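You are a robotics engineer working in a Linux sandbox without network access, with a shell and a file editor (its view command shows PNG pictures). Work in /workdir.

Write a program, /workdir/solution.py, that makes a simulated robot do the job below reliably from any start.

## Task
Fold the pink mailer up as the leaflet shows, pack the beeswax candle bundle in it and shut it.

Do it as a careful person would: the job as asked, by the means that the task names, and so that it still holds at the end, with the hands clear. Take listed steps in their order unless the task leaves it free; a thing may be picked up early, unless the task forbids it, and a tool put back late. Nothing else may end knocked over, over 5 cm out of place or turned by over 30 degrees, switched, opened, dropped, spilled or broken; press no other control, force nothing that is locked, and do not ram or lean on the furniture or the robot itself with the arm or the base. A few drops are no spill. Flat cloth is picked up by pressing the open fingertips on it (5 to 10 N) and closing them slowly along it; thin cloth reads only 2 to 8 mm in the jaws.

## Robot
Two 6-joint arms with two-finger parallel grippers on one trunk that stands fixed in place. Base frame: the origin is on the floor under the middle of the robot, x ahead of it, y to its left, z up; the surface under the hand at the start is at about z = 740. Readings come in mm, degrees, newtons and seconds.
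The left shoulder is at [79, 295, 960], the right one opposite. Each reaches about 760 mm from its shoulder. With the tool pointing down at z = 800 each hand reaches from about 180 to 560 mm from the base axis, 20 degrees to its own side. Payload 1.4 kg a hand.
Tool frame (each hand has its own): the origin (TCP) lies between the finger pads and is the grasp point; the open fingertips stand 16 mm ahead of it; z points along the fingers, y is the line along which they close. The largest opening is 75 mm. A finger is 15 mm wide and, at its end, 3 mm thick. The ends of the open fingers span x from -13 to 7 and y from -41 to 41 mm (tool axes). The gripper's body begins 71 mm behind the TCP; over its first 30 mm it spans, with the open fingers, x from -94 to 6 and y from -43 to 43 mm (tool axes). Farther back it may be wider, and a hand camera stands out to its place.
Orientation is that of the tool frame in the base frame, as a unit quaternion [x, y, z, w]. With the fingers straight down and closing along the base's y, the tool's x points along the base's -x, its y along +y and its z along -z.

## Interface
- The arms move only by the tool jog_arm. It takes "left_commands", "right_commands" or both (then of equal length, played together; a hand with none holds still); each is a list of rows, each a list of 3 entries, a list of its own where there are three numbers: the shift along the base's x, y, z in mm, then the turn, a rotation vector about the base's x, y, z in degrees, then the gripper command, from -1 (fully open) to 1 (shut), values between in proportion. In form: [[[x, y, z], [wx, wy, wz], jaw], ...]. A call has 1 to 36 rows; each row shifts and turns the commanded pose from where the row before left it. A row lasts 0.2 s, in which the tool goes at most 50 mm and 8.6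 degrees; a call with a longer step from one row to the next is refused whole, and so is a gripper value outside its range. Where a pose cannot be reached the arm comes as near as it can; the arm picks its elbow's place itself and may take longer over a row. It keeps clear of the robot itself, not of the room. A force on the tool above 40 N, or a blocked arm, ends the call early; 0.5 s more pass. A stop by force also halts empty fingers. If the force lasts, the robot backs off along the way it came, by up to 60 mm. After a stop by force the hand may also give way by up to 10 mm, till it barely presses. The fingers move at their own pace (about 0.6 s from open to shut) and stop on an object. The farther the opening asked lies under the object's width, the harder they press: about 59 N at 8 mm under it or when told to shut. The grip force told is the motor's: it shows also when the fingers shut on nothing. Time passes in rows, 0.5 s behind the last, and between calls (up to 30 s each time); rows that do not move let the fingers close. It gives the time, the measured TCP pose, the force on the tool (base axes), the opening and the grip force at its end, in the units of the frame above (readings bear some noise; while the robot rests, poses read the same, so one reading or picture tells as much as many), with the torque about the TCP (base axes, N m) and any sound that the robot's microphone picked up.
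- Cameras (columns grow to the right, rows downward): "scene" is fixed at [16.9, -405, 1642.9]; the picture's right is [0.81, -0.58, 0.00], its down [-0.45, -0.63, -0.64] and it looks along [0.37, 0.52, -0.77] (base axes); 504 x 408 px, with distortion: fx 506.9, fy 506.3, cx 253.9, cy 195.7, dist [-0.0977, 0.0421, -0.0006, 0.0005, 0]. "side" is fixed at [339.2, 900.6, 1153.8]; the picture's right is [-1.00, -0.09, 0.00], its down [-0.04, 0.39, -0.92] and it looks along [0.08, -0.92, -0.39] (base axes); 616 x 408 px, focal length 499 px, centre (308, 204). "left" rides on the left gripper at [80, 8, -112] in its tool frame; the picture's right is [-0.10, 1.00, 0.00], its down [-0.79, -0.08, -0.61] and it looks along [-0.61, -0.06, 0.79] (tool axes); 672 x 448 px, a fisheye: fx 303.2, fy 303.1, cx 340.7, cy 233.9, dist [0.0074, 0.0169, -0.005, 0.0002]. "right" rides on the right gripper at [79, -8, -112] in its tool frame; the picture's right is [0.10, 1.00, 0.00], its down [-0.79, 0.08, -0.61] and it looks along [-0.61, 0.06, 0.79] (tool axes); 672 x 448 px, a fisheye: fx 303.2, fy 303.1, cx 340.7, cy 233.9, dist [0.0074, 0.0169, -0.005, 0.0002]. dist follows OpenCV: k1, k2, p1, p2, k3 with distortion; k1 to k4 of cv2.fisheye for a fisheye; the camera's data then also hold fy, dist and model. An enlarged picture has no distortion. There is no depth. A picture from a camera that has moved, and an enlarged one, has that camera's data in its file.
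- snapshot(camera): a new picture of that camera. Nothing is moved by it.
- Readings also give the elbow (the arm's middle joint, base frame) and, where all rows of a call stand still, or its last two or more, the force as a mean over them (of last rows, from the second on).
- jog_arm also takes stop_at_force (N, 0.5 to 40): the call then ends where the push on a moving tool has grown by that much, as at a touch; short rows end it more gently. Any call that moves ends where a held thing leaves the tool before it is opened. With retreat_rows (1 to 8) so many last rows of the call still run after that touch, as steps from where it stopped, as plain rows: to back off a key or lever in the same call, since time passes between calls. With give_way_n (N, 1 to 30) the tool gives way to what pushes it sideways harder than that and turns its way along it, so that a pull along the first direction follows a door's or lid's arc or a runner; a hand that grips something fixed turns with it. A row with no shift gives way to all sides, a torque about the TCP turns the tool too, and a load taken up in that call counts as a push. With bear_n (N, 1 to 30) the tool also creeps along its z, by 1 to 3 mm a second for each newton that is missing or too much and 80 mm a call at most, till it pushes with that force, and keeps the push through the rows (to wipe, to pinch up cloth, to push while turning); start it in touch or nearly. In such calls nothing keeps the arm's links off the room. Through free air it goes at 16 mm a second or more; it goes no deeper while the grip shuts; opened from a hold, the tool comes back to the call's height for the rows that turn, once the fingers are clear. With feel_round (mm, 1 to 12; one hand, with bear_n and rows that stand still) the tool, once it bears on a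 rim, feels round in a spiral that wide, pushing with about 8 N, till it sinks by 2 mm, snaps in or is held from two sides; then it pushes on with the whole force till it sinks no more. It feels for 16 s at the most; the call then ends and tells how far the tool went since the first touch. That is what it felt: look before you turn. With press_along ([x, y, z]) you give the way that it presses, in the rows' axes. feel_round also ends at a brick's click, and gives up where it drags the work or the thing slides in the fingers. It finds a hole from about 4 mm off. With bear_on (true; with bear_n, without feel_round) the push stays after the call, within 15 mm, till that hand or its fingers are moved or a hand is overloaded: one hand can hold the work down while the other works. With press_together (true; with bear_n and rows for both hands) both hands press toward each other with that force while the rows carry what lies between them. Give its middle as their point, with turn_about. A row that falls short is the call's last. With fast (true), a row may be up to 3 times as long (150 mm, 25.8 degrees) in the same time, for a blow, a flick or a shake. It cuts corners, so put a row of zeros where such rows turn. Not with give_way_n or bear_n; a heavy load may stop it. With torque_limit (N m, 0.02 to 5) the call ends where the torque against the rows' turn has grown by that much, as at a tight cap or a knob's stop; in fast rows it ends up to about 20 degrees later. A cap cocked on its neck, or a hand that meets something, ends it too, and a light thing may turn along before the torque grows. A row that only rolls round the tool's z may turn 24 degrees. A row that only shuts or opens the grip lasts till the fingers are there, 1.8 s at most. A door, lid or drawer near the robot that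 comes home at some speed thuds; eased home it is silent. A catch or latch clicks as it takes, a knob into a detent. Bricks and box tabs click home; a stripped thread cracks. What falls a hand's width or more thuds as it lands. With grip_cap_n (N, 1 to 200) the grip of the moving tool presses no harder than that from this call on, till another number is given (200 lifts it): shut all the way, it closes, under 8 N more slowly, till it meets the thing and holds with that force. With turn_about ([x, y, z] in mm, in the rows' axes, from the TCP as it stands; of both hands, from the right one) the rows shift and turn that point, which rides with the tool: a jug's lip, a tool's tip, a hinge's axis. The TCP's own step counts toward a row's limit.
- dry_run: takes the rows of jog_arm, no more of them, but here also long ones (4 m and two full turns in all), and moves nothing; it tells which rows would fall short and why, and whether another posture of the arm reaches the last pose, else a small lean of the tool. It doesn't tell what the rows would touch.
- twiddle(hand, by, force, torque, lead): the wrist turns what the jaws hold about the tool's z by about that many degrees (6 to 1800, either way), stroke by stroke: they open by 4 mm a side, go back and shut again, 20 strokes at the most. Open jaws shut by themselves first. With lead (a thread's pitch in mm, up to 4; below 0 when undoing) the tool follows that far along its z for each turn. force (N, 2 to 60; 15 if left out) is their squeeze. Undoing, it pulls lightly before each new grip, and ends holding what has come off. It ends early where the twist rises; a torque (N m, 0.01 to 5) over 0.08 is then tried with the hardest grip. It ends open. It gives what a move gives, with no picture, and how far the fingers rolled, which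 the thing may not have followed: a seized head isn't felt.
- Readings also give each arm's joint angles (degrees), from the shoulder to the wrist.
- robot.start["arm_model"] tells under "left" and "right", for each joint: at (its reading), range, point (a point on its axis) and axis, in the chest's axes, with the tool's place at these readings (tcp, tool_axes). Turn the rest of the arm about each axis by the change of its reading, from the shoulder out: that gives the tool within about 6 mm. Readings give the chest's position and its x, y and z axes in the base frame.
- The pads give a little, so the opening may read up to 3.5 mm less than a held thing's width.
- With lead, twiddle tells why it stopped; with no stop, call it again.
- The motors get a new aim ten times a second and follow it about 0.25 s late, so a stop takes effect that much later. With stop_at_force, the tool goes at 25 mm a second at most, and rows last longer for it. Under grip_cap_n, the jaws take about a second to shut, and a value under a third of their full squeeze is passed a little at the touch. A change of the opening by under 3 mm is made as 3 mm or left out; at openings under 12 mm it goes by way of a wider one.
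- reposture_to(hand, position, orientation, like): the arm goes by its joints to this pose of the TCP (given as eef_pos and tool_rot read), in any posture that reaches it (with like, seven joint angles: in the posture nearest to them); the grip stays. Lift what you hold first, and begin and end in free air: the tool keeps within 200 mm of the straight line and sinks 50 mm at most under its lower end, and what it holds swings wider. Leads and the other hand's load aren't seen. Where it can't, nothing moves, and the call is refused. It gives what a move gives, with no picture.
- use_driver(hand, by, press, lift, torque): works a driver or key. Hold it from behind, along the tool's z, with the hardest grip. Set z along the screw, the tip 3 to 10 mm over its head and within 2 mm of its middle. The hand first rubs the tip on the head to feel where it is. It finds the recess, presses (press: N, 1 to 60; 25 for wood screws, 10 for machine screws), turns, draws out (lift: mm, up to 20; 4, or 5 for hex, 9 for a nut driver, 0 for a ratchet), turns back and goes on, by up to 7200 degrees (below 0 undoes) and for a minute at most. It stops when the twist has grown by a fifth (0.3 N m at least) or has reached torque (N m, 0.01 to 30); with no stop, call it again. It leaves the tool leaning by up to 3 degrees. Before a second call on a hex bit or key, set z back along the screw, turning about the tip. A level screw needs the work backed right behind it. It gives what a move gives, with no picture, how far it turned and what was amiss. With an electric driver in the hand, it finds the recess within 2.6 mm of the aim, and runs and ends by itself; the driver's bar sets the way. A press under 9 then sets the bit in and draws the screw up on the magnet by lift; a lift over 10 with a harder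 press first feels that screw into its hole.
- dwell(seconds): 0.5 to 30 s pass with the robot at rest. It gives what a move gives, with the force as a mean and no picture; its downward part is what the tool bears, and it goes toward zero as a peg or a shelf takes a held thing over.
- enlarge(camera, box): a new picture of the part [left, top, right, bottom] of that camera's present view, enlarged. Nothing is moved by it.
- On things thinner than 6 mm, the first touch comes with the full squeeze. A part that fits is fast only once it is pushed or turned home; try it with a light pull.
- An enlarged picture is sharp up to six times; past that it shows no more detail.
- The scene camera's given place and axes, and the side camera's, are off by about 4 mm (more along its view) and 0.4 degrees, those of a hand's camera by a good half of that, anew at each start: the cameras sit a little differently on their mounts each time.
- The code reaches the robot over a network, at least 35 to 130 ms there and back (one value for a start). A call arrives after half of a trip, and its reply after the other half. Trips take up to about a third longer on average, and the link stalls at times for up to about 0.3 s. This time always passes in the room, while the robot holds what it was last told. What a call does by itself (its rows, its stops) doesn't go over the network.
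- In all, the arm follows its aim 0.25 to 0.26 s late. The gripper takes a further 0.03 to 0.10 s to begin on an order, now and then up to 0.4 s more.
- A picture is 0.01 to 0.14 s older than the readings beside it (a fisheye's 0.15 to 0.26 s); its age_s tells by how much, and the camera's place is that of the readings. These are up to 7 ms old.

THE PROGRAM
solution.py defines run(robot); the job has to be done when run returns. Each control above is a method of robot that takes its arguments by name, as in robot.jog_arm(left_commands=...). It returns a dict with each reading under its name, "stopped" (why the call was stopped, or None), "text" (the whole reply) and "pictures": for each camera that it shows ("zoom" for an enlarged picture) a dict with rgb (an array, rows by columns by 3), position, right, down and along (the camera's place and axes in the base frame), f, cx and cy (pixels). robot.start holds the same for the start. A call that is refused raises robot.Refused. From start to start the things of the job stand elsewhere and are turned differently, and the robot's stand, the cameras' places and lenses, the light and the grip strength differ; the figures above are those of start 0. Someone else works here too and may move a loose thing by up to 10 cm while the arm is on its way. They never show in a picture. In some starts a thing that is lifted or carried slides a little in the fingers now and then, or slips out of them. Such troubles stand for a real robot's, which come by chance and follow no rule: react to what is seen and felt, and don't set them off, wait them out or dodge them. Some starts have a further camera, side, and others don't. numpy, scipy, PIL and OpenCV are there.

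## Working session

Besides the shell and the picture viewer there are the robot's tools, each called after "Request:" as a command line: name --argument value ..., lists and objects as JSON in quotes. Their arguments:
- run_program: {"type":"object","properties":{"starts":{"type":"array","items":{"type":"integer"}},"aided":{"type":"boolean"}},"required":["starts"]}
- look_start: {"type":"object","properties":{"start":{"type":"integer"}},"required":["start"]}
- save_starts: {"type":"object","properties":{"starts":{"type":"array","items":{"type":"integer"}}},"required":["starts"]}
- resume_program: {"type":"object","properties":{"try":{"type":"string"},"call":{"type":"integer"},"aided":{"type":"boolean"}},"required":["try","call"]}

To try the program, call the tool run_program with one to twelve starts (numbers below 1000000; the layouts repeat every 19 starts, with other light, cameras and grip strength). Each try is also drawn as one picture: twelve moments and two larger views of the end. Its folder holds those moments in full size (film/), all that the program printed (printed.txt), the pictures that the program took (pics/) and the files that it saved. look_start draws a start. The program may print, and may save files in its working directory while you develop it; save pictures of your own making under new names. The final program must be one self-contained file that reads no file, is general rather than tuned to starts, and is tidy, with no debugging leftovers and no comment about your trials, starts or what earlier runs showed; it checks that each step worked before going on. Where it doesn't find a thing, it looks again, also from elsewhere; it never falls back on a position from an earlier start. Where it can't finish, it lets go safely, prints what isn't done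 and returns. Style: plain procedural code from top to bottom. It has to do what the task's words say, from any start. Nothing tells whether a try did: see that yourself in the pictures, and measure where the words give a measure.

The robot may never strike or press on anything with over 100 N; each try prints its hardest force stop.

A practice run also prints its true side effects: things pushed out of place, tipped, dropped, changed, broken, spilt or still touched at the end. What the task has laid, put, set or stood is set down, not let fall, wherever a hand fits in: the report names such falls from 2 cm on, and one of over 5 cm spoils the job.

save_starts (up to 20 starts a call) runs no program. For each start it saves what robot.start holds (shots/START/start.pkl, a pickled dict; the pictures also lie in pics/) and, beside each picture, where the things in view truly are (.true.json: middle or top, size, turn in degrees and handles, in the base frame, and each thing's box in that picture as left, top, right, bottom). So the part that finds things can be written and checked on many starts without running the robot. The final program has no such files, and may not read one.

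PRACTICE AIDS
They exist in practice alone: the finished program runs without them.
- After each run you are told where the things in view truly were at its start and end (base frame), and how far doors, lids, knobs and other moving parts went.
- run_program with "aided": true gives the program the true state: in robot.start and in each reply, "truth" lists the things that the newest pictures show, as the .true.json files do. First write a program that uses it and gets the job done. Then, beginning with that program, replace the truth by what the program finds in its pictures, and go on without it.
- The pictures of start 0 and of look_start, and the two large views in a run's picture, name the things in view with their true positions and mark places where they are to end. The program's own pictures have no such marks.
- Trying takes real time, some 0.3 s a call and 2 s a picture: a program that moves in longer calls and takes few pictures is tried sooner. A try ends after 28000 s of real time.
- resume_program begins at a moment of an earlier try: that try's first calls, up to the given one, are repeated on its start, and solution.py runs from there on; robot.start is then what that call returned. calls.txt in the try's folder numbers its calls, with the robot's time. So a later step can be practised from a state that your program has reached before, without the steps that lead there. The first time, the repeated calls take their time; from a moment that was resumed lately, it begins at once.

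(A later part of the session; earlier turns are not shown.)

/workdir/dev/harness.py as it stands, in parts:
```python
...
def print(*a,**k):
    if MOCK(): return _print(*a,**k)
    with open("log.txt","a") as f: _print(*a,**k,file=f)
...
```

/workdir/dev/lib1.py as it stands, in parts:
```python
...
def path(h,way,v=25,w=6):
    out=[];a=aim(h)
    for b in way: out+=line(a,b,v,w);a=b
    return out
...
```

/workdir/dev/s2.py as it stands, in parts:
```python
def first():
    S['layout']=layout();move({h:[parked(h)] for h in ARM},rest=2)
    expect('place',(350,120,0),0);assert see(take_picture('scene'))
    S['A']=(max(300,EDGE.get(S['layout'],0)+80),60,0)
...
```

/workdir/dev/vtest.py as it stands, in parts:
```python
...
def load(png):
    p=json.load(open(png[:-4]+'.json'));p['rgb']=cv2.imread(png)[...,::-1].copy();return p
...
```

View /workdir/m.png

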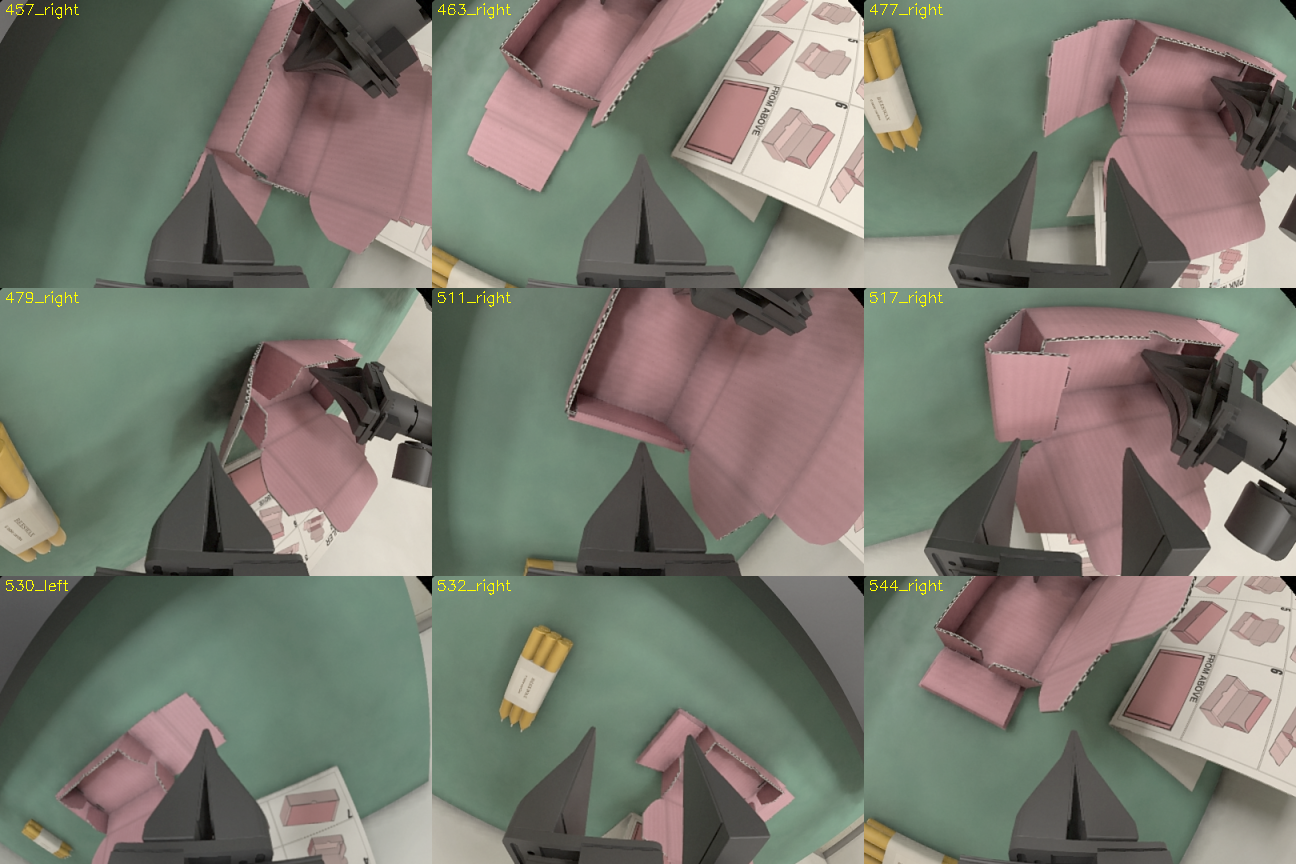

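```bash
cd /workdir
cat > dev/sides.py <<'E'
import glob,re,sys
for d in sorted(sum([glob.glob(p) for p in sys.argv[1:]],[])):
    try: t=open(d+'/log.txt').read()
    except: continue
    for a,b,s in(('== fold_ears','== side1','r'),('== side1','== side2','l')):
        if a not in t: continue
        x=t[t.index(a):t.index(b) if b in t else None];o=[]
        for l in x.split('\n'):
            m=re.match(r'\[\d+\] (lift|over|up|top|deep|squeezed|dragged|seated|6|15|trouble): (.*)',l)
            if m:
                g=lambda k:(re.search(r'\b'+k+r'=(-?\d+)',m[2]) or [0,'-'])[1]
                if m[1]=='lift': o.append('L'+g(s+'o'))
                elif m[1] in('up','top'): o.append(f"| {m[1]} {g(s+'o')}/{g(s+'t')}/{g(s+'i')} f{g('fr')} b{g('ba')}")
                elif m[1] in('deep','seated','15','trouble'): o.append(f"{m[1][:2]} {g(s+'o')}/{g(s+'t')}/{g(s+'i')}")
                elif m[1]=='dragged' :
                    if o and o[-1].startswith('dr'): o.pop()
                    o.append(f"dr {g(s+'t')}/{g(s+'i')}")
            if 'click' in l and '!!' in l: o.append('C'*l.count('click'))
            if 'passed its' in l and '!!' in l: o.append('STOP')
        print(d[5:].replace('_start','_'),s,' '.join(o))
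E
python3 dev/sides.py 'runs/09[678]_*' > /tmp/sides.txt; wc -l /tmp/sides.txt; echo MULTI; grep -E "\|.*\||STOP|L[0-9-]+ L" /tmp/sides.txt | cut -c1-330; echo SINGLE; grep -vE "\|.*\||STOP|L[0-9-]+ L" /tmp/sides.txt | grep ^098 | cut -c1-130
```

```text
68 /tmp/sides.txt
MULTI
096_1 r L64 | up 90/85/8 f87 b82 de 89/92/67 dr 69/109 se 90/70/109 15 90/70/108 | top 87/58/94 f86 b84 de 89/70/89 dr 69/109 se 90/70/108 15 90/70/108 | top 88/75/77 f83 b83 de 89/65/94 dr 74/106 se 90/76/104 CC 15 90/86/95
096_11 r L66 | up 90/93/5 f87 b87 STOP de 89/98/62 dr 80/100 CC se 90/80/99 15 90/85/96
096_11 l L- L70 | up 90/96/6 f88 b88 de 89/88/71 dr 68/110 CC se 90/80/99 15 90/86/95
096_12 l L- L67 | up 82/95/9 f88 b89 de 88/85/77 dr 69/109 se 90/69/109 15 90/70/109 | top 87/72/81 f88 b89 de 89/78/89 CC dr 81/99 se 90/81/98 15 90/85/95
096_18 r L64 | up 91/87/7 f85 b84 de 89/95/63 dr 69/110 se 90/70/109 15 90/69/109 | top 88/70/82 f85 b83 de 89/72/95 dr 68/108 se 90/70/107 15 90/70/107 | top 88/82/77 f83 b83 de 88/72/90 dr 75/105 se 90/76/102 CC 15 90/84/96
096_2 l L- L70 | up 86/96/5 f88 b88 de 89/91/67 CC dr 82/98 se 90/82/97 15 90/86/94
096_3 l L- L- L70 | up 79/96/9 f89 b89 de 90/99/58 CC dr 83/98 se 90/83/96 15 90/85/96
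096_5 l L- L66 | up 79/96/9 f88 b88 de 89/98/60 dr 70/109 se 90/70/109 15 90/70/108 | top 87/71/78 f89 b89 de 88/78/84 dr 69/109 se 90/70/109 15 90/70/109 | top 88/82/72 f88 b89 de 88/78/83 dr 78/103 CC se 90/81/98 15 90/84/96
096_6 l L- L66 | up 82/94/11 f88 b89 de 90/99/58 CC dr 84/96 se 90/84/95 15 90/86/93
096_7 r L61 | up 84/96/6 f87 b89 de 90/98/59 dr 69/109 se 90/70/108 15 90/70/108 | top 90/70/107 f86 b86 de 89/75/88 dr 76/104 se 90/80/99 CC 15 90/85/96
096_8 l L- L68 | up 79/96/9 f89 b90 de 89/88/73 dr 69/109 CC dr 80/100 se 90/81/98 15 90/84/96
097_19 l L- L70 | up 89/97/6 f88 b88 de 90/98/59 dr 77/103 CC se 90/80/99 15 90/85/95
097_23 l L63 | up 80/95/9 f89 b89 de 89/98/60 dr 69/109 se 90/69/109 15 90/69/109 | top 87/71/77 f89 b89 de 89/79/87 dr 69/110 CC se 90/80/99 15 90/86/94
097_24 l L- L70 | up 89/94/6 f88 b88 de 88/87/72 CC dr 81/99 se 90/82/98 15 90/84/96
097_28 l L- L70 | up 88/96/6 f88 b88 de 89/98/61 CC dr 82/99 se 90/82/97 15 90/84/96
097_29 l L- L68 | up 86/95/4 f88 b89 de 90/98/60 CC dr 85/96 se 89/85/94 15 90/86/94
097_30 l L- L70 | up 83/95/10 f88 b88 de 90/90/70 CC dr 84/97 se 90/84/95 15 90/85/94
097_32 l L- L- L- L70 | up 78/95/10 f89 b89 de 90/88/72 CC dr 82/98 se 90/82/97 15 90/85/96
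097_34 r L64 | up 90/86/11 f87 b83 de 88/76/88 dr 69/109 se 90/70/109 15 90/70/108 | top 88/85/77 f86 b83 de 89/72/91 dr 69/109 se 90/70/108 15 90/70/108 | top 88/67/84 f82 b82 de 88/70/92 dr 75/105 se 90/75/104 CC 15 90/85/96
097_35 r L- L68 | up 87/89/9 f86 b86 de 89/93/66 dr 77/104 se 90/79/100 CC 15 90/85/96
097_35 l L- L66 | up 79/94/12 f89 b89 de 88/84/78 dr 77/103 CC dr 80/101 se 90/80/99 15 90/84/96
097_36 r L- L71 | up 90/87/14 f87 b83 de 90/76/91 CC dr 82/99 se 90/82/98 15 90/86/94
097_36 l L- L- L- L- L- L- L- L71 | up 81/95/9 f89 b89 de 90/96/63 dr 69/109 se 90/70/108 15 90/69/108 | top 90/70/106 f89 b89 de 89/77/82 CC dr 81/99 se 90/81/98 15 90/85/96
097_37 r L71 | up 90/85/8 f86 b83 de 88/86/72 dr 70/108 se 90/70/109 15 90/70/108 | top 87/75/76 f85 b83 de 88/75/86 dr 69/109 se 90/70/109 15 90/69/109 | top 88/79/78 f83 b83 de 88/72/87 dr 69/109 se 90/75/104 CC 15 90/84/96
098_20 l L- L69 | up 90/96/5 f88 b88 de 88/81/80 CC dr 82/98 se 90/82/97 15 90/85/96
098_21 l L- L67 | up 81/95/10 f88 b89 de 90/99/58 CC dr 82/98 se 90/82/97 15 90/85/95
098_22 l L- L67 | up 79/94/12 f89 b89 de 89/81/86 dr 80/100 CC dr 80/100 se 90/80/99 15 90/84/96
098_25 l L- L66 | up 80/95/10 f88 b89 de 89/88/75 CC dr 82/98 se 90/82/97 15 90/86/95
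098_26 r L- L70 | up 90/90/12 f87 b84 de 89/96/62 dr 69/109 se 90/70/109 15 90/69/110 | top 88/76/76 f86 b83 de 89/74/94 dr 69/109 se 90/70/108 15 90/70/108 | top 88/83/79 f83 b83 de 89/72/87 dr 76/104 se 90/76/102 CC 15 90/85/96
098_26 l L- L- L- L- L67 | up 82/93/14 f89 b89 de 89/98/61 CC dr 82/98 se 90/82/97 15 90/86/93
098_27 l L- L66 | up 80/95/9 f89 b89 de 90/99/58 dr 69/109 se 90/70/108 15 90/69/108 | top 87/73/77 f89 b89 de 89/78/90 CC dr 82/98 se 90/82/97 15 90/85/96
098_31 r L57 | up 90/82/8 f88 b81 de 89/82/78 STOP dr 74/105 se 90/76/103 CC 15 90/84/96
098_38 l L- L68 | up 82/94/11 f89 b88 de 90/95/64 CC dr 82/98 se 90/82/97 15 90/85/95
098_49 l L- L- L69 | up 90/96/5 f88 b89 de 88/85/76 STOP dr 69/110 CC se 90/80/99 15 90/85/95
098_51 r L70 | up 90/85/13 f87 b83 de 88/75/84 dr 69/110 se 90/70/109 15 90/69/109 | top 88/78/80 f87 b83 de 89/72/91 STOP dr 69/110 se 90/70/109 15 90/69/109 | top 88/83/78 f83 b83 de 88/70/92 dr 69/109 se 90/70/108 15 90/70/108 | top 89/84/78 f83 b83 de 89/69/92 dr 69/110 se 90/70/109 15 90/69/110 | top 88/83/79 f83 b83 de 89/
098_51 l L72 | up 80/94/12 f88 b88 de 89/81/85 dr 69/110 se 90/69/109 15 90/70/109 | top 87/79/73 f88 b88 de 88/77/83 CC dr 81/100 se 90/81/98 15 90/85/96
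098_53 l L- L67 | up 80/95/9 f89 b88 de 90/99/58 CC dr 80/100 se 90/80/99 15 90/86/94
SINGLE
098_20 r L54 | up 90/81/12 f87 b82 de 89/86/75 dr 77/104 se 90/76/103 CC 15 90/84/96
098_21 r L60 | up 90/92/5 f86 b88 de 90/98/60 CC dr 81/99 se 90/81/98 15 90/84/96
098_22 r L63 | up 87/89/12 f86 b88 de 89/96/62 dr 69/108 CC dr 80/100 se 90/80/99 15 90/84/97
098_25 r L56 | up 91/84/10 f88 b82 de 89/93/65 dr 74/106 se 90/76/103 CC 15 90/84/96
098_27 r L66 | up 90/90/5 f87 b86 de 88/80/80 dr 79/102 se 90/80/99 CC 15 90/86/95
098_31 l L67 | up 82/95/10 f88 b88 de 88/88/73 CC dr 82/99 se 90/82/98 15 90/85/96
098_38 r L64 | up 88/92/6 f88 b88 de 89/96/62 CC dr 84/97 se 90/84/96 15 90/86/93
098_43 r L65 | up 88/87/12 f85 b87 de 89/94/65 dr 77/104 se 90/78/101 CC 15 90/84/96
098_43 l L59 | up 83/95/10 f88 b88 de 89/98/61 dr 69/109 CC dr 80/99 se 90/80/99 15 90/86/94
098_49 r L69 | up 90/87/8 f87 b84 de 88/84/76 CC dr 83/98 se 90/83/96 15 90/85/94
098_53 r L68 | up 87/87/12 f86 b85 de 89/93/66 dr 70/109 se 90/78/101 CC 15 90/85/96
```

```bash
cd /workdir
cat > /tmp/w.py <<'E'
import glob,re
rows=[]
for d in sorted(glob.glob('runs/09[678]_*')):
    t=open(d+'/log.txt').read()
    for a,b,s in(('== fold_ears','== side1','r'),('== side1','== side2','l')):
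        if a not in t: continue
        x=t[t.index(a):t.index(b) if b in t else None]
        for n,blk in enumerate(x.split('squeezed')[1:]):
            L=blk.split('seated')[0].split('\n');E=[l for l in L if l.startswith('e[')]
            if len(E)<4: continue
            m=re.search(r'seated: .*',blk);top=int(re.search(s+r't=(\d+)',m[0])[1]) if m and re.search(s+r't=(\d+)',m[0]) else 85
            k=1 if s=='r' else -1
            def p(e):
                v=[float(z) for z in re.findall(r'-?\d+\.?\d*',e)[:11]];return v
            e0,e1,e3=p(E[0]),p(E[1]),p(E[3])
            rows.append((top>72,d[6:].replace('_start','_'),s,n,top,f"sq e{k*e0[0]:.0f},{e0[2]:.0f} r{k*e0[4]:.1f} w{e0[9]} g{e0[10]:.0f} | e{k*e1[0]:.0f},{e1[2]:.0f} r{k*e1[4]:.1f} w{e1[9]} g{e1[10]:.0f} | e{k*e3[0]:.0f},{e3[1]:.0f},{e3[2]:.0f} r{e3[3]:.0f},{k*e3[4]:.1f},{k*e3[5]:.1f} w{e3[9]} g{e3[10]:.0f}"))
for r in sorted(rows,key=lambda r:(r[0],r[2])):
    if not r[0] or r[1].startswith('98') or r[3]: print(*r[1:])
E
python3 /tmp/w.py
```

```text
96_12 l 0 69 sq e0,0 r-0.1 w8.6 g29 | e1,-2 r-0.1 w13.3 g4 | e1,-0,-3 r-0,-0.4,0.1 w13.7 g5
96_5 l 0 70 sq e-1,1 r0.0 w8.6 g30 | e-1,-1 r-0.2 w13.5 g4 | e-1,-2,-5 r-1,-0.4,0.1 w13.3 g4
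96_5 l 1 70 sq e1,-1 r-0.3 w8.6 g29 | e1,-4 r0.0 w13.5 g4 | e0,-4,-6 r-1,-0.3,0.5 w13.7 g4
97_23 l 0 69 sq e-0,-0 r0.1 w8.6 g36 | e0,-2 r-0.1 w13.5 g5 | e1,1,-4 r0,-0.6,0.1 w13.5 g5
97_36 l 0 70 sq e0,-1 r-0.2 w8.8 g39 | e2,-2 r-0.4 w13.6 g5 | e2,1,-2 r0,-0.7,-0.0 w13.6 g6
98_27 l 0 70 sq e-0,-1 r0.0 w8.6 g38 | e1,-2 r-0.2 w13.7 g6 | e1,1,-3 r1,-0.5,-0.1 w13.7 g7
98_51 l 0 69 sq e0,-2 r-0.2 w8.6 g35 | e1,-2 r-0.0 w13.5 g4 | e1,-2,-4 r-0,-0.7,0.3 w13.5 g4
96_1 r 0 70 sq e2,-1 r-0.5 w8.6 g40 | e2,-3 r-0.5 w13.1 g5 | e4,1,-4 r-0,-1.0,-0.1 w13.1 g4
96_1 r 1 70 sq e3,-3 r-0.7 w8.6 g42 | e3,-3 r-0.6 w13.4 g4 | e3,-4,-4 r-1,-1.1,0.1 w13.4 g6
96_18 r 0 70 sq e2,-1 r-0.3 w8.6 g37 | e2,-1 r-0.8 w13.2 g4 | e3,-2,-3 r0,-1.1,0.2 w13.2 g5
96_18 r 1 70 sq e4,-3 r-1.1 w8.8 g34 | e2,-4 r0.1 w13.9 g6 | e2,-14,-4 r-3,-0.2,0.6 w13.9 g8
96_7 r 0 70 sq e-0,-2 r-0.0 w8.7 g30 | e1,-1 r-0.5 w13.5 g5 | e2,1,-4 r0,-1.1,-0.3 w13.5 g5
97_34 r 0 70 sq e1,-2 r-0.5 w8.6 g36 | e2,-3 r-0.3 w13.4 g5 | e2,-4,-4 r-1,-0.7,0.2 w13.4 g5
97_34 r 1 70 sq e3,-2 r-1.3 w8.6 g39 | e2,-3 r-0.3 w13.4 g5 | e2,-6,-4 r-1,-0.8,0.4 w13.6 g6
97_37 r 0 70 sq e0,-1 r-0.3 w8.4 g38 | e1,-2 r0.3 w13.2 g3 | e0,-0,-4 r-0,0.1,0.2 w13.2 g3
97_37 r 1 70 sq e3,-2 r-1.1 w8.7 g37 | e1,-3 r-0.1 w13.4 g4 | e2,-5,-5 r-2,-0.4,0.3 w13.4 g4
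98_26 r 0 70 sq e0,-2 r-0.0 w8.7 g32 | e2,-3 r-0.4 w13.3 g3 | e3,0,-4 r0,-1.2,-0.0 w13.5 g4
98_26 r 1 70 sq e2,-3 r-0.1 w8.6 g39 | e2,-3 r-0.5 w13.5 g5 | e2,-5,-4 r-1,-0.8,0.4 w13.3 g5
98_51 r 0 70 sq e1,-0 r-0.4 w8.6 g33 | e3,-2 r-0.8 w13.2 g4 | e4,-0,-3 r-0,-1.2,0.0 w13.5 g4
98_51 r 1 70 sq e3,-3 r-1.0 w8.6 g30 | e3,-2 r-0.8 w13.5 g4 | e4,-9,-3 r-2,-1.4,0.5 w13.5 g4
98_51 r 2 70 sq e2,-2 r-0.5 w8.6 g28 | e2,-3 r-0.7 w13.5 g4 | e4,-12,-3 r-2,-1.2,0.2 w13.5 g6
98_51 r 3 70 sq e1,-2 r-0.5 w8.9 g26 | e2,-3 r-0.5 w13.5 g4 | e4,-9,-3 r-2,-1.4,0.3 w13.5 g4
96_12 l 1 81 sq e3,-0 r-0.3 w8.8 g26 | e5,-2 r-1.0 w13.3 g2 | e4,-4,-3 r-1,-1.2,0.5 w13.3 g3
96_5 l 2 81 sq e1,-1 r-0.4 w8.6 g30 | e1,-3 r-0.1 w13.3 g4 | e2,-6,-5 r-1,-0.5,0.4 w13.1 g3
97_23 l 1 80 sq e1,-1 r-0.5 w8.6 g40 | e2,-2 r-0.5 w13.5 g5 | e3,-4,-4 r-1,-0.8,0.0 w13.7 g5
97_36 l 1 81 sq e2,-2 r0.0 w8.8 g39 | e3,-1 r-0.8 w14.0 g2 | e4,-2,-2 r-1,-1.4,0.4 w13.6 g1
98_20 l 0 82 sq e1,-1 r-0.3 w8.7 g37 | e3,-3 r-0.8 w13.2 g2 | e4,-3,-4 r-1,-1.1,0.3 w12.9 g2
98_21 l 0 82 sq e1,-1 r-0.1 w8.7 g30 | e3,-2 r-0.7 w13.2 g2 | e4,-1,-3 r-0,-0.9,-0.1 w13.2 g3
98_22 l 0 80 sq e0,-0 r-0.5 w8.6 g30 | e3,-3 r-1.1 w13.1 g3 | e2,-2,-3 r-0,-0.9,0.2 w13.0 g2
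98_25 l 0 82 sq e2,-1 r-0.7 w8.6 g29 | e4,-2 r-1.2 w13.3 g3 | e5,-1,-4 r-0,-1.5,0.2 w13.3 g3
98_26 l 0 82 sq e2,-2 r-0.6 w8.7 g32 | e4,-3 r-1.3 w13.1 g3 | e5,-4,-4 r-1,-1.3,0.4 w13.1 g3
98_27 l 1 82 sq e2,-2 r-0.4 w8.7 g30 | e3,-2 r-0.8 w13.1 g2 | e4,-4,-3 r-1,-1.2,0.4 w13.1 g2
98_31 l 0 82 sq e-0,-1 r0.1 w8.6 g31 | e2,-3 r-0.6 w13.0 g3 | e2,-2,-4 r-1,-1.1,0.3 w13.3 g3
98_38 l 0 82 sq e1,-0 r-0.2 w8.8 g42 | e4,-1 r-1.1 w13.6 g2 | e5,-1,-2 r0,-1.4,-0.1 w13.6 g0
98_43 l 0 80 sq e1,0 r-0.5 w8.7 g33 | e1,-3 r-0.3 w13.3 g4 | e2,-3,-5 r-1,-0.7,0.2 w13.3 g4
98_49 l 0 80 sq e2,-1 r-0.4 w8.8 g32 | e3,-2 r-0.8 w13.6 g4 | e4,-1,-4 r-0,-1.2,0.1 w13.6 g5
98_51 l 1 81 sq e1,-2 r-0.3 w8.6 g33 | e2,-3 r-0.6 w13.2 g2 | e2,-5,-3 r-1,-0.8,0.8 w12.9 g1
98_53 l 0 80 sq e1,0 r-0.1 w8.4 g43 | e3,-3 r-0.9 w12.6 g3 | e3,-1,-4 r-0,-1.0,0.1 w12.6 g2
96_1 r 2 76 sq e2,-2 r-0.3 w8.6 g37 | e3,-3 r-0.5 w13.1 g4 | e5,-4,-5 r-1,-1.3,0.1 w12.8 g1
96_18 r 2 76 sq e3,-3 r-1.0 w8.6 g35 | e2,-4 r-0.9 w13.2 g3 | e2,-18,-5 r-4,-0.9,0.9 w13.0 g2
96_7 r 1 80 sq e2,-2 r-0.7 w8.7 g38 | e4,-3 r-1.3 w12.9 g2 | e5,-3,-4 r-0,-1.6,0.2 w12.9 g3
97_34 r 2 75 sq e3,-2 r-1.1 w8.6 g40 | e4,-4 r-0.9 w12.6 g3 | e4,-3,-5 r-1,-1.0,0.4 w12.6 g2
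97_37 r 2 75 sq e3,-2 r-1.1 w8.7 g42 | e2,-3 r-0.2 w13.2 g4 | e2,-11,-5 r-2,-0.4,0.6 w13.2 g4
98_20 r 0 76 sq e1,-1 r0.0 w8.4 g39 | e3,-2 r-1.1 w12.9 g2 | e4,-0,-4 r-0,-1.3,0.0 w12.9 g3
98_21 r 0 81 sq e0,-2 r0.0 w8.5 g35 | e2,-4 r-0.7 w13.0 g2 | e2,-4,-5 r-1,-1.1,0.2 w13.0 g2
98_22 r 0 80 sq e1,-1 r-0.4 w8.6 g32 | e1,-1 r-0.1 w13.3 g4 | e3,-0,-3 r0,-0.7,0.0 w13.0 g2
98_25 r 0 76 sq e1,-2 r-0.3 w8.6 g38 | e3,-3 r-0.8 w11.7 g4 | e4,-1,-4 r-0,-1.1,-0.1 w11.7 g5
98_26 r 2 76 sq e1,-3 r-0.7 w8.6 g34 | e2,-3 r-0.7 w13.1 g3 | e4,-6,-4 r-1,-1.5,0.5 w12.9 g2
98_27 r 0 80 sq e1,-2 r-0.4 w8.6 g35 | e2,-3 r-0.6 w12.9 g2 | e2,-4,-4 r-1,-1.1,0.5 w12.9 g2
98_31 r 0 76 sq e2,-2 r-0.5 w8.6 g31 | e3,-4 r-0.5 w13.5 g3 | e2,-5,-5 r-2,-0.9,0.7 w13.3 g3
98_38 r 0 84 sq e2,-1 r-0.3 w8.8 g36 | e5,-3 r-1.4 w12.9 g2 | e6,-2,-4 r-0,-1.9,0.4 w12.9 g3
98_43 r 0 78 sq e1,-0 r-0.6 w8.7 g30 | e3,-4 r-1.0 w13.0 g2 | e2,-4,-6 r-1,-1.2,0.8 w13.0 g2
98_49 r 0 83 sq e1,-0 r-0.1 w8.5 g39 | e3,-4 r-1.2 w13.3 g3 | e3,-2,-4 r-1,-1.1,0.1 w12.9 g1
98_51 r 4 74 sq e2,-3 r-0.7 w8.6 g34 | e4,-3 r-1.3 w12.9 g2 | e5,-6,-3 r-1,-2.0,0.3 w13.2 g3
98_53 r 0 78 sq e1,-1 r-0.4 w8.7 g35 | e1,-3 r-0.4 w13.2 g4 | e2,-2,-6 r-0,-0.6,0.3 w13.2 g5
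```

```bash
cd /workdir
cat > /tmp/l.py <<'E'
import glob,pickle,sys,numpy as np
sys.path.insert(0,'/workdir')
import importlib.util
src=open('/workdir/final_099.py').read();G={};exec(src,G)
for d in sys.argv[1:]:
    print(d);last=None;on=False
    for f in sorted(glob.glob(d+'/see_*.pkl')):
        A,B,pic,T,a=pickle.load(open(f,'rb'))
        if T.get('right top',0)>80 and T.get('right outer',0)>88 and T.get('right inner',0)>90 and T.get('right inner',0)<99 and T.get('left top',0)<30:
            G['ARM'].update(A);G['BELIEF'].update(B)
            b=np.array(T['box'][:3]);e=G['to_box'](b)
            R=G['aimed']('right');
            print(' ',f[-7:-4],pic['name'],'true',b[:2],T['box'][3],'true-belief',e[:2].round(1),'lo',T['left outer'],'lt',T['left top'],'holder',((R['tip']-b)@G['yawed'](T['box'][3])).round(),R['push'][2])
E
python3 /tmp/l.py runs/097_start36 runs/098_start26 runs/098_start20 runs/098_start21| cut -c1-170
```

```text
runs/097_start36
  059 right true [370.  -4.] -89.0 true-belief [ 1.4 -6. ] lo 0.1 lt -0.1 holder [87. -9. 99.] 0.0
  060 right true [369.  -4.] -89.0 true-belief [ 0.5 -9.4] lo 0.1 lt -0.1 holder [39. -1. 99.] 0.0
  061 left true [370.  -3.] -89.0 true-belief [ 0.9 -6.3] lo 0.1 lt -0.1 holder [32. -2.  1.] -12.0
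  062 left true [370.  -3.] -89.0 true-belief [ 0.5 -7.5] lo 0.4 lt -0.5 holder [32. -2.  1.] -11.0
  063 left true [370.  -3.] -89.0 true-belief [  2.2 -10.5] lo 0.4 lt -0.5 holder [32. -2.  1.] -11.0
  064 left true [371.  -2.] -89.0 true-belief [ 1.6 -8.9] lo 0.4 lt -0.1 holder [33. -3.  1.] -11.0
  065 left true [371.  -2.] -89.0 true-belief [  2.1 -10. ] lo 0.4 lt -0.1 holder [33. -3.  1.] -11.0
  066 left true [371.  -2.] -89.0 true-belief [ 2. -9.] lo 0.9 lt -0.6 holder [33. -3.  1.] -11.0
  067 left true [371.  -2.] -89.0 true-belief [  2.3 -10.5] lo 0.9 lt -0.6 holder [33. -3.  1.] -11.0
  068 left true [372.  -1.] -89.0 true-belief [ 1.7 -8.7] lo 0.3 lt 0.2 holder [34. -4.  1.] -11.0
  069 left true [372.  -1.] -89.0 true-belief [  1.8 -10.2] lo 0.3 lt 0.2 holder [34. -4.  1.] -11.0
  070 left true [372.  -1.] -89.0 true-belief [ 1.8 -9.2] lo 0.3 lt 1.1 holder [34. -4.  1.] -11.0
  071 left true [372.  -1.] -89.0 true-belief [  2.2 -10.2] lo 0.3 lt 1.1 holder [34. -4.  1.] -11.0
  072 left true [373.  -1.] -89.0 true-belief [ 2.4 -8.3] lo 0.1 lt 1.6 holder [34. -4.  1.] -11.0
  073 left true [373.  -1.] -89.0 true-belief [ 2.8 -9.7] lo 0.1 lt 1.6 holder [34. -4.  1.] -11.0
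  074 left true [373.   0.] -89.0 true-belief [ 1.8 -8.8] lo 0.1 lt 2.0 holder [35. -4.  1.] -11.0
  075 left true [373.   0.] -89.0 true-belief [  2.1 -10.2] lo 0.1 lt 2.1 holder [35. -4.  1.] -11.0
  076 left true [374.   0.] -89.0 true-belief [ 2.1 -8.4] lo 32.8 lt 6.5 holder [35. -5.  1.] -11.0
  077 left true [374.   0.] -89.0 true-belief [ 2.3 -9.5] lo 32.8 lt 6.5 holder [35. -5.  1.] -11.0
runs/098_start26
  070 right true [372.   1.] -89.0 true-belief [-0.4 -5. ] lo 0.1 lt -0.1 holder [40. -5. 99.] 0.0
  071 left true [373.   2.] -89.0 true-belief [ 0.4 -1.5] lo 0.1 lt -0.1 holder [33. -6.  1.] -12.0
  072 left true [373.   2.] -89.0 true-belief [-0.7 -1.9] lo 0.4 lt -0.5 holder [33. -6.  1.] -11.0
  073 left true [373.   2.] -89.0 true-belief [ 0.4 -4.4] lo 0.4 lt -0.5 holder [33. -6.  1.] -11.0
  074 left true [374.   3.] -89.0 true-belief [ 0.4 -3. ] lo 0.4 lt -0.4 holder [34. -7.  1.] -11.0
  075 left true [374.   3.] -89.0 true-belief [ 0.  -4.4] lo 0.4 lt -0.4 holder [34. -7.  1.] -11.0
  076 left true [374.   3.] -89.0 true-belief [ 0.8 -3.6] lo 0.5 lt -0.4 holder [34. -7.  1.] -11.0
  077 left true [374.   3.] -89.0 true-belief [ 0.9 -4.9] lo 0.5 lt -0.4 holder [34. -7.  1.] -11.0
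  078 left true [375.   4.] -89.0 true-belief [ 0.2 -3.1] lo 0.0 lt 3.7 holder [34. -8.  1.] -11.0
  079 left true [375.   4.] -89.0 true-belief [ 0.4 -4.2] lo 0.0 lt 3.7 holder [34. -8.  1.] -11.0
  080 left true [375.   4.] -89.0 true-belief [ 0.9 -3.6] lo 30.5 lt 12.9 holder [34. -8.  1.] -11.0
  081 left true [375.   4.] -89.0 true-belief [ 0.6 -4.7] lo 30.5 lt 12.9 holder [34. -9.  1.] -11.0
runs/098_start20
  066 right true [371.  -2.] -90.0 true-belief [ 0.4 -0.7] lo 0.1 lt 0.0 holder [ 40. -10.  99.] 0.0
  067 left true [371.  -2.] -90.0 true-belief [ 2.8 -1. ] lo 0.1 lt 0.0 holder [30. -7.  1.] -12.0
  068 left true [371.  -1.] -90.0 true-belief [ 0.3 -1.4] lo 0.0 lt 7.9 holder [31. -7.  1.] -11.0
  069 left true [371.  -1.] -90.0 true-belief [ 1.9 -3. ] lo 0.0 lt 7.9 holder [31. -7.  1.] -11.0
  070 left true [372.  -1.] -90.0 true-belief [ 2.2 -1.4] lo 31.4 lt 12.3 holder [31. -8.  1.] -11.0
  071 left true [372.  -1.] -90.0 true-belief [ 2.7 -2. ] lo 31.4 lt 12.3 holder [31. -8.  1.] -11.0
runs/098_start21
  063 right true [374.   2.] -89.0 true-belief [-3.   0.1] lo 0.1 lt 0.2 holder [ 91. -15.  99.] 0.0
  064 right true [374.   2.] -89.0 true-belief [-3.8 -2.8] lo 0.1 lt 0.2 holder [44. -8. 99.] 0.0
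  065 left true [374.   2.] -89.0 true-belief [-1.2 -1. ] lo 0.1 lt 0.2 holder [34. -7.  1.] -12.0
  066 left true [374.   2.] -89.0 true-belief [-3.2 -1.6] lo 0.1 lt 8.8 holder [34. -7.  1.] -11.0
  067 left true [374.   2.] -89.0 true-belief [-1.9 -4.2] lo 0.1 lt 8.8 holder [34. -7.  1.] -11.0
  068 left true [375.   2.] -89.0 true-belief [-1.  -2.6] lo 30.4 lt 12.8 holder [34. -8.  1.] -11.0
  069 left true [375.   3.] -89.0 true-belief [-2.5 -3.3] lo 30.4 lt 12.8 holder [35. -8.  1.] -11.0
```

```bash
cd /workdir; cat > /tmp/l2.py <<'E'
import glob,pickle,sys,numpy as np,re
src=open('/workdir/final_099.py').read();G={};exec(src,G)
rows=[]
for d in sorted(glob.glob('runs/09[78]_*')):
    t=open(d+'/log.txt').read()
    S=[pickle.load(open(f,'rb')) for f in sorted(glob.glob(d+'/see_*.pkl'))]
    for s in('right','left'):
        # looks made from the lift hover pose: gap 45, before the outer is up
        seq=[]
        for A,B,pic,T,a in S:
            if pic['name']==s and A[s]['gap']==45 and (not seq or seq[-1][0][s+' outer']<20): seq.append((T,A,B))
        if len(seq)<2: continue
        T,A,B=seq[0];G['ARM'].update(A);G['BELIEF'].update(B)
        rows.append((s,len(seq)//2,d[6:].replace('_start','_'),f"ears {T[s+' front ear']:.0f} {T[s+' back ear']:.0f} walls {T['front']:.0f} {T['back']:.0f} | "+' '.join(f"{T[s+' outer']:.0f}/{T[s+' top']:.0f}/{T[s+' inner']:.0f}" for T,_,_ in seq[1::2])+f" | ears {seq[-2][0][s+' front ear']:.0f} {seq[-2][0][s+' back ear']:.0f}"))
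for r in sorted(rows): print(*r)
E
python3 /tmp/l2.py | cut -c1-150
```

```text
left 1 97_23 ears 87 84 walls 88 88 | 28/14/1 | ears 87 84
left 1 97_33 ears 82 83 walls 88 88 | 32/10/1 | ears 82 83
left 1 97_34 ears 87 83 walls 88 88 | 28/15/1 | ears 87 83
left 1 97_37 ears 84 82 walls 88 88 | 34/6/1 | ears 84 82
left 1 98_31 ears 84 83 walls 88 88 | 30/12/1 | ears 84 83
left 1 98_43 ears 85 84 walls 88 88 | 26/19/1 | ears 85 84
left 1 98_51 ears 85 81 walls 88 88 | 33/7/1 | ears 85 81
left 2 97_19 ears 86 83 walls 88 88 | 0/6/-2 32/10/1 | ears 86 83
left 2 97_24 ears 85 84 walls 88 88 | 0/6/-2 32/10/1 | ears 85 84
left 2 97_28 ears 88 82 walls 88 88 | 0/3/-2 32/7/1 | ears 88 82
left 2 97_29 ears 85 83 walls 88 88 | 0/6/-2 31/10/1 | ears 85 83
left 2 97_30 ears 85 80 walls 88 88 | 0/2/-2 32/8/1 | ears 85 80
left 2 97_35 ears 83 83 walls 88 88 | 0/9/-2 30/12/1 | ears 83 83
left 2 98_20 ears 86 83 walls 88 88 | 0/8/-2 31/12/1 | ears 86 83
left 2 98_21 ears 84 84 walls 88 88 | 0/9/-2 30/13/1 | ears 84 84
left 2 98_22 ears 84 83 walls 88 88 | 0/9/-2 30/12/1 | ears 84 83
left 2 98_25 ears 84 84 walls 88 88 | 0/7/-2 30/11/1 | ears 84 84
left 2 98_27 ears 86 83 walls 88 88 | 0/6/-2 30/10/1 | ears 86 83
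left 2 98_38 ears 87 83 walls 88 88 | 0/9/-2 31/13/1 | ears 87 83
left 2 98_53 ears 87 82 walls 88 88 | 0/6/-2 31/11/1 | ears 87 82
left 3 98_49 ears 85 82 walls 88 88 | 1/-0/-0 0/3/-2 32/11/1 | ears 85 82
left 4 97_32 ears 83 81 walls 88 88 | 0/-0/-0 0/-0/0 0/2/-2 32/6/1 | ears 83 81
left 5 98_26 ears 88 83 walls 88 88 | 0/-0/-0 0/-0/-0 0/-0/-0 0/4/-2 30/13/1 | ears 88 83
left 8 97_36 ears 87 82 walls 88 88 | 0/-0/-0 0/-0/0 1/-1/-1 0/0/-0 0/1/-2 0/2/-2 0/2/-2 33/6/1 | ears 86 82
right 1 97_19 ears 87 84 walls 88 82 | 29/15/1 | ears 87 84
right 1 97_23 ears 88 83 walls 88 82 | 25/14/1 | ears 88 83
right 1 97_24 ears 86 81 walls 88 82 | 35/4/1 | ears 86 81
right 1 97_28 ears 84 83 walls 88 82 | 32/11/1 | ears 84 83
right 1 97_29 ears 85 84 walls 87 82 | 28/17/1 | ears 85 84
right 1 97_30 ears 85 83 walls 88 82 | 29/14/1 | ears 85 83
right 1 97_32 ears 86 82 walls 87 82 | 33/9/1 | ears 86 82
right 1 97_33 ears 86 82 walls 88 82 | 28/16/1 | ears 86 82
right 1 97_34 ears 86 83 walls 88 82 | 29/16/1 | ears 86 83
right 1 97_37 ears 84 84 walls 88 82 | 33/10/1 | ears 84 84
right 1 98_20 ears 87 83 walls 87 82 | 24/16/1 | ears 87 83
right 1 98_21 ears 84 83 walls 88 82 | 27/18/1 | ears 84 83
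right 1 98_22 ears 84 82 walls 87 82 | 28/15/1 | ears 84 82
right 1 98_25 ears 89 82 walls 88 82 | 25/15/1 | ears 89 82
right 1 98_27 ears 86 83 walls 88 82 | 30/13/1 | ears 86 83
right 1 98_31 ears 87 83 walls 88 82 | 25/14/1 | ears 87 83
right 1 98_38 ears 87 85 walls 88 82 | 29/16/1 | ears 87 85
right 1 98_43 ears 83 82 walls 88 82 | 30/14/1 | ears 83 82
right 1 98_49 ears 86 84 walls 88 82 | 32/11/1 | ears 86 84
right 1 98_51 ears 87 82 walls 88 82 | 32/11/1 | ears 87 82
right 1 98_53 ears 84 82 walls 87 82 | 31/12/1 | ears 84 82
right 2 97_35 ears 86 83 walls 88 82 | 0/10/-2 31/14/1 | ears 86 83
right 2 97_36 ears 87 82 walls 88 82 | 0/3/-2 33/8/1 | ears 87 82
right 2 98_26 ears 86 83 walls 88 82 | 0/3/-2 32/8/1 | ears 86 83
```

```bash
cd /workdir
sed -n 23,112p runs/099_start104/calls.txt | awk '{printf "%s:%s%s ",$1,$2,($4=="jog_arm"?"":substr($4,1,1))}'; echo; for d in runs/09[5678]_*; do grep -h -B1 -A1 "passed its limit" $d/log.txt 2>/dev/null| tr '\n' '~' | sed 's/the force on the tool passed its limit at//g; s/(the readings are from after the stop); the commanded pose is now the measured one//g; s/a move ended early: stopped in//g; s/stopped in //g; s/--~/\n   /g' | cut -c1-250 | sed "s|^|${d:5} |"; [ -n "$(grep -l 'passed its limit' $d/log.txt 2>/dev/null)" ] && echo; done | grep -v '^$' | cut -c1-270
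```

```text
23:39.3s 24:40.6 25:42.1 26:45.3 27:46.5 28:48.6 29:49.4 30:50.2 31:50.9 32:52.1 33:53.7 34:55.3 35:57.2 36:61.9 37:63.2 38:64.6 39:65.8 40:67.2 41:72.8 42:75.0 43:75.1s 44:77.4 45:77.5s 46:78.9 47:81.9 48:83.5 49:86.5 50:91.1 51:92.5 52:93.8 53:95.1 54:96.5 55:102.0 56:104.2 57:104.3s 58:106.5 59:106.6s 60:108.1 61:111.2 62:112.5 63:115.5 64:120.2 65:121.5 66:122.9 67:124.2 68:125.6 69:131.2 70:133.3 71:133.4s 72:135.7 73:135.7s 74:137.2 75:140.2 76:141.5 77:144.5 78:146.7 79:146.8s 80:149.0 81:149.1s 82:150.6 83:153.6 84:154.9 85:157.9 86:162.2 87:162.2s 88:163.6 89:164.9 90:166.7 91:168.5 92:174.1 93:174.8 94:175.6 95:176.3 96:177.6 97:178.4 98:179.2 99:180.5 100:181.8 101:183.6 102:184.5 103:185.3 104:186.1 105:186.8 106:187.7 107:188.5 108:189.2 109:190.0 110:191.3 111:193.8d 112:195.8 
095_start0 == clear_bundle call 32~w17.0,g13 1g12 5g12 9g11 12g9 17g15 20g13 25g10 30g10   !! 88.8 ['row 1 (left hand):  40 N '] [0.3, 0.3, 4.8] [0.4, -1.3, -0.5]~folding the front:  row 1 (left hand):  40 N ~[89] trouble: fr=11/25 | box [-1  1  1] 0~
095_start0      !! 1055.0 ['row 3 (right hand): the held thing left the tool; the commanded pose is now the measured one'] [-1.6, 2.4, 5.2] [0.0, 0.1, 0.2]~  !! 1058.3 ['row 2 (left hand):  40 N '] [-0.8, 0.5, 0.2] [-1.4, -1.9, 2.7]~[1063] squeezed: lt=-0/-3 li
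095_start14 z 1.6 0.8 0.3 e[-1.1 10 -1.7] r[1.8 0.7 0.2] F[ 2 2 16] w0.0 g42~z 2.2 1.8   !! 83.3 ['row 5 (left hand):  40 N '] [-4.2, 2.9, 1.5] [0.1, -0.6, -0.2]~fetching the blank:  row 5 (left hand):  40 N ~[83] trouble:  | box [ -7 -55   2] 0~
095_start2 z 0.6 1.3 0.7 e[-3.1 -9.2 -1.3] r[-1.8 0.3 0.4] F[3 6 9] w0.0 g34~z -0.4   !! 81.8 ['row 4 (left hand):  40 N '] [-0.4, 1.4, 1.2] [0.2, 0.4, 0.0]~fetching the blank:  row 4 (left hand):  40 N ~[82] trouble:  | box [-16  -9   2] 1~
095_start2      !! 1069.2 ['row 3 (right hand): the held thing left the tool; the commanded pose is now the measured one'] [-2.3, 2.4, 5.5] [0.3, 1.6, 1.2]~  !! 1072.1 ['row 2 (left hand):  40 N '] [-0.3, 0.6, 0.3] [-1.4, -0.7, 2.3]~  !! 1075.7 ['row 2 (right h
095_start3 == cal2 call 111~w17.0,g15 2g14 7g13 10g12   !! 202.2 ['row 1 (left hand):  40 N '] [-0.4, 0.7, 1.9] [0.1, 0.0, 0.2]~folding the front:  row 1 (left hand):  40 N ~[202] trouble: fr=-0/25 rbe=14 | box [ 2 -0  1] -0~
095_start3    [292] pinched: rbe=14 rt=-0/-3 | box [ 6 -2  2] -1~w18.0,g16 2g15 7g14 10g13 14g12   !! 309.6 ['row 1 (left hand):  40 N '] [-1.1, 1.4, 3.7] [-0.1, 0.4, -1.1]~folding the front:  row 1 (left hand):  40 N ~[310] trouble: fr=0/26 rbe=14 rt=-0/-3 | b
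095_start7   !! 193.8 ['row 13 (right hand): the held thing left the tool; the commanded pose is now the measured one'] [-1.5, -0.3, 0.9] [-1.6, -0.6, -0.5]~  !! 195.1 ['row 4 (right hand):  40 N '] [-0.5, 0.0, 0.2] [1.1, 2.5, 7.6]~fetching the blank:  row 4 (r
095_start9 e[ 4.6 -1.7 0.7] r[-0.7 -0.7 -0.6] F[ 7 -3 8] w27.7 g0~  !! 820.9 ['row 2 (left hand):  40 N '] [-0.6, 0.0, 0.2] [0.2, -0.3, 0.5]~  !! 824.5 ['row 3 (right hand): the held thing left the tool; the commanded pose is now the measured one'] [-1.1, 2.3, 
096_start11 e[ 4.3 0 -2.1] r[-0.2 -0.6 -0.3] F[ 2 2 -0] w33.2 g1~  !! 742.9 ['row 3 (left hand):  40 N '] [0.1, 0.7, 0.4] [-0.8, -0.8, 1.5]~[745] deep: ba=86 fr=87 lbe=83/88 lt=-0/-4 lfe=87 rfe=89 ro=89/32 ri=62/5 rbe=89/84 rt=98/8~
096_start12 == cal2 call 115~w16.3,g13 2g12 6g12 10g11 14g9 18g14   !! 223.3 ['row 1 (left hand):  40 N '] [-0.4, 1.9, 3.1] [0.5, 0.1, 0.6]~folding the front:  row 1 (left hand):  40 N ~[223] trouble: fr=4/25 rw=14? | box [7 2 2] -0~
096_start18 [1636] trouble: lid=92/112 lw=89 tu=88/67 rw=89/75 | box [-7 19  1] 1~  !! 1638.7 ['row 6 (right hand):  40 N '] [-3.8, -0.1, 5.8] [1.4, 0.1, 0.6]~letting go:  row 6 (right hand):  40 N ~  see 118 l rw 89/75(3)~
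096_start18    e[-1.8 1.8 -3.5] r[-0.1 -0  0.2] F[-1 6 -3] w0.0 g40~  !! 1800.2 ['row 12 (right hand):  44 N '] [-0.2, 1.5, -0.2] [0.0, 1.0, 5.1]~shutting the lid:  row 12 (right hand):  44 N ~[1800] trouble: ba=91/88 lid=92/148 lw=89/18 tu=88/-1 rw=89/75 | box 
096_start18    e[-2.2 3.8 -3.7] r[ 0.1 -0.2 0.3] F[-1 6 -2] w0.0 g43~  !! 2042.0 ['row 12 (right hand):  41 N '] [1.9, 1.4, 0.1] [-2.1, -2.0, 4.6]~shutting the lid:  row 12 (right hand):  41 N ~[2042] trouble: lid=92/136 lw=89/52 tu=88/12 rw=89/115 | box [-20  2
096_start2 [133] pinched: rbe=36 | box [-3 -1  2] -0~  !! 139.6 ['row 5 (left hand):  40 N '] [-0.7, -1.0, 4.5] [0.1, 0.7, -0.1]~fetching the blank:  row 5 (left hand):  40 N ~[140] trouble: rbe=38 | box [-8 -1  2] -0~
096_start3 [123] pinched: rbe=28 | box [2 3 2] -1~  !! 131.2 ['row 10 (left hand):  40 N '] [2.4, -1.7, 2.6] [-0.8, -0.2, -0.1]~fetching the blank:  row 10 (left hand):  40 N ~[131] trouble: rbe=40/30 | box [-3  4  2] 0~
096_start3      see 105 r lid 92/113(4) tu 88/65(5)~  !! 1354.1 ['row 3 (right hand):  40 N '] [1.7, 0.3, -0.3] [-1.7, -1.2, 5.3]~shutting the lid:  row 3 (right hand):  40 N ~[1354] trouble: ba=91/88 lw=89/92 lid=92/113 rw=89 tu=88/65 | box [4 3 1] 1~
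096_start6 [127] pinched: rw=30 | box [-1 -1  2] 0~  !! 135.1 ['row 7 (left hand):  40 N '] [-0.6, 0.4, 0.8] [0.9, 0.2, -0.5]~fetching the blank:  row 7 (left hand):  40 N ~[135] trouble: rw=49/30 | box [1 1 2] 0~  !! 159.4 ['row 6 (left hand):  40 N '] [4.7, -
096_start8 [94] pinched: fr=14 | box [-1 -3  2] -0~  !! 103.3 ['row 1 (left hand):  40 N '] [-1.8, -1.0, 4.6] [-0.2, 1.5, -0.1]~folding the front:  row 1 (left hand):  40 N ~[103] trouble: fr=14 | box [-1 -6  1] -0~
097_start24   see 31 l level 0 [15.  5.] [(0, 130, 4)]~w15.2,g10 5g10 8g10 12g14 15g13 19g11 23g10   !! 287.6 ['row 1 (left hand):  40 N '] [1.4, 0.8, 4.5] [0.3, 0.1, 0.3]~folding the front:  row 1 (left hand):  40 N ~[288] trouble: fr=6/28 rbe=14 | box [15  7  
097_start29 [127] pinched: rbe=29 | box [ 2 -6  2] 0~  !! 134.5 ['row 6 (left hand):  40 N '] [-1.8, 0.7, 0.8] [-0.2, 0.0, -0.6]~fetching the blank:  row 6 (left hand):  40 N ~[134] trouble: rbe=30 | box [ 1 -7  2] 0~
097_start30 w16.5,g13 13g12 17g10 22g14 25g12 29g10 33g10 37g9 40g8 40g7 42g13 44g10 46g10 49g10 52g9 55g10 58g10 a58 e[-4.1 0.9 -6.6] r[ 1  0.8 -0.7] F[-3 -8 16] w45.8 g10~  !! 124.4 ['row 2 (left hand):  40 N '] [2.7, -1.8, -1.8] [0.3, -0.1, 0.1]~folding the f
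097_start32 [138] pinched: rbe=33 | box [-2 -2  2] 0~  !! 144.7 ['row 7 (left hand):  40 N '] [1.4, -1.7, 2.1] [0.2, -0.5, -0.5]~fetching the blank:  row 7 (left hand):  40 N ~[145] trouble: rbe=47/34 | box [-3 -2  2] -0~
097_start34 [4150] trouble: lid=-18 tu=51? rw=88? lw=89? rt=84/88 | box [2 1 1] -1~  !! 4150.6 ['row 2 (right hand):  40 N '] [0.4, -1.0, -0.3] [-0.6, -0.6, 4.2]~letting go:  row 2 (right hand):  40 N ~inside [ -5.2 -22.3] 91.74013242283321 True [  1.1 -26.1  19
098_start20 == raise_front call 204~w16.4,g15 3g15 8g14 12g12 16g10 21g13 23g11 28g8 32g9   !! 366.2 ['row 1 (left hand):  40 N '] [0.4, -1.2, 5.4] [-1.9, -0.3, -0.1]~folding the tuck:  row 1 (left hand):  40 N ~[366] trouble: rw=16/13 tu=12/25 lfe=-11? rfe=-11?
098_start27 [90] pinched: fr=12 | box [1 0 2] 0~  !! 99.3 ['row 1 (left hand):  40 N '] [-1.8, -0.2, 6.1] [-0.8, 0.7, -0.5]~folding the front:  row 1 (left hand):  40 N ~[99] trouble: fr=12 | box [ 1 -3  1] -0~
098_start27    [151] pinched: fr=21 | box [1 0 2] 0~w13.5,g16 22g16 26g13 31g10 35g14 38g11 43g11 46g10   !! 168.9 ['row 1 (left hand):  40 N '] [-1.4, -1.4, 3.2] [-0.8, -1.0, -1.2]~folding the front:  row 1 (left hand):  40 N ~[169] trouble: fr=48 | box [-0 -2 
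098_start31 [260] pinched: fr=24 rw=14? | box [7 2 2] 0~w13.7,g12 28g10 32g11 36g8 40g8 42g11 44g10 47g14 49g14   !! 278.2 ['row 1 (left hand):  40 N '] [1.0, 1.3, 4.2] [0.3, -0.6, -0.2]~folding the front:  row 1 (left hand):  40 N ~[278] trouble: fr=52 rw=14? |
098_start31    e[-1.7 -5 -1.8] r[-1.3 0.9 0.4] F[ 6 -2 6] w26.8 g2~  !! 688.7 ['row 2 (left hand):  40 N '] [-0.6, 0.3, 0.7] [0.3, 0.0, 0.4]~  !! 693.5 ['row 2 (right hand): the held thing left the tool; the commanded pose is now the measured one'] [-2.1, 2.3, 5
098_start49   !! 722.1 ['row 2 (left hand): the held thing left the tool; the commanded pose is now the measured one'] [0.5, -0.7, -0.3] [-1.5, -2.5, 6.3]~  !! 726.3 ['row 2 (right hand):  40 N '] [-0.5, 0.2, -0.2] [-0.5, -0.4, 0.3]~[729] squeezed: lo=90/32 lt=7
098_start51   !! 704.8 ['row 3 (right hand): the held thing left the tool; the commanded pose is now the measured one'] [-2.0, 3.4, 6.0] [-1.2, 0.0, 2.8]~  !! 707.7 ['row 2 (left hand):  40 N '] [0.0, -0.3, 0.4] [-1.0, 0.5, 0.9]~[710] squeezed: ro=90 rt=68/78 ri
```

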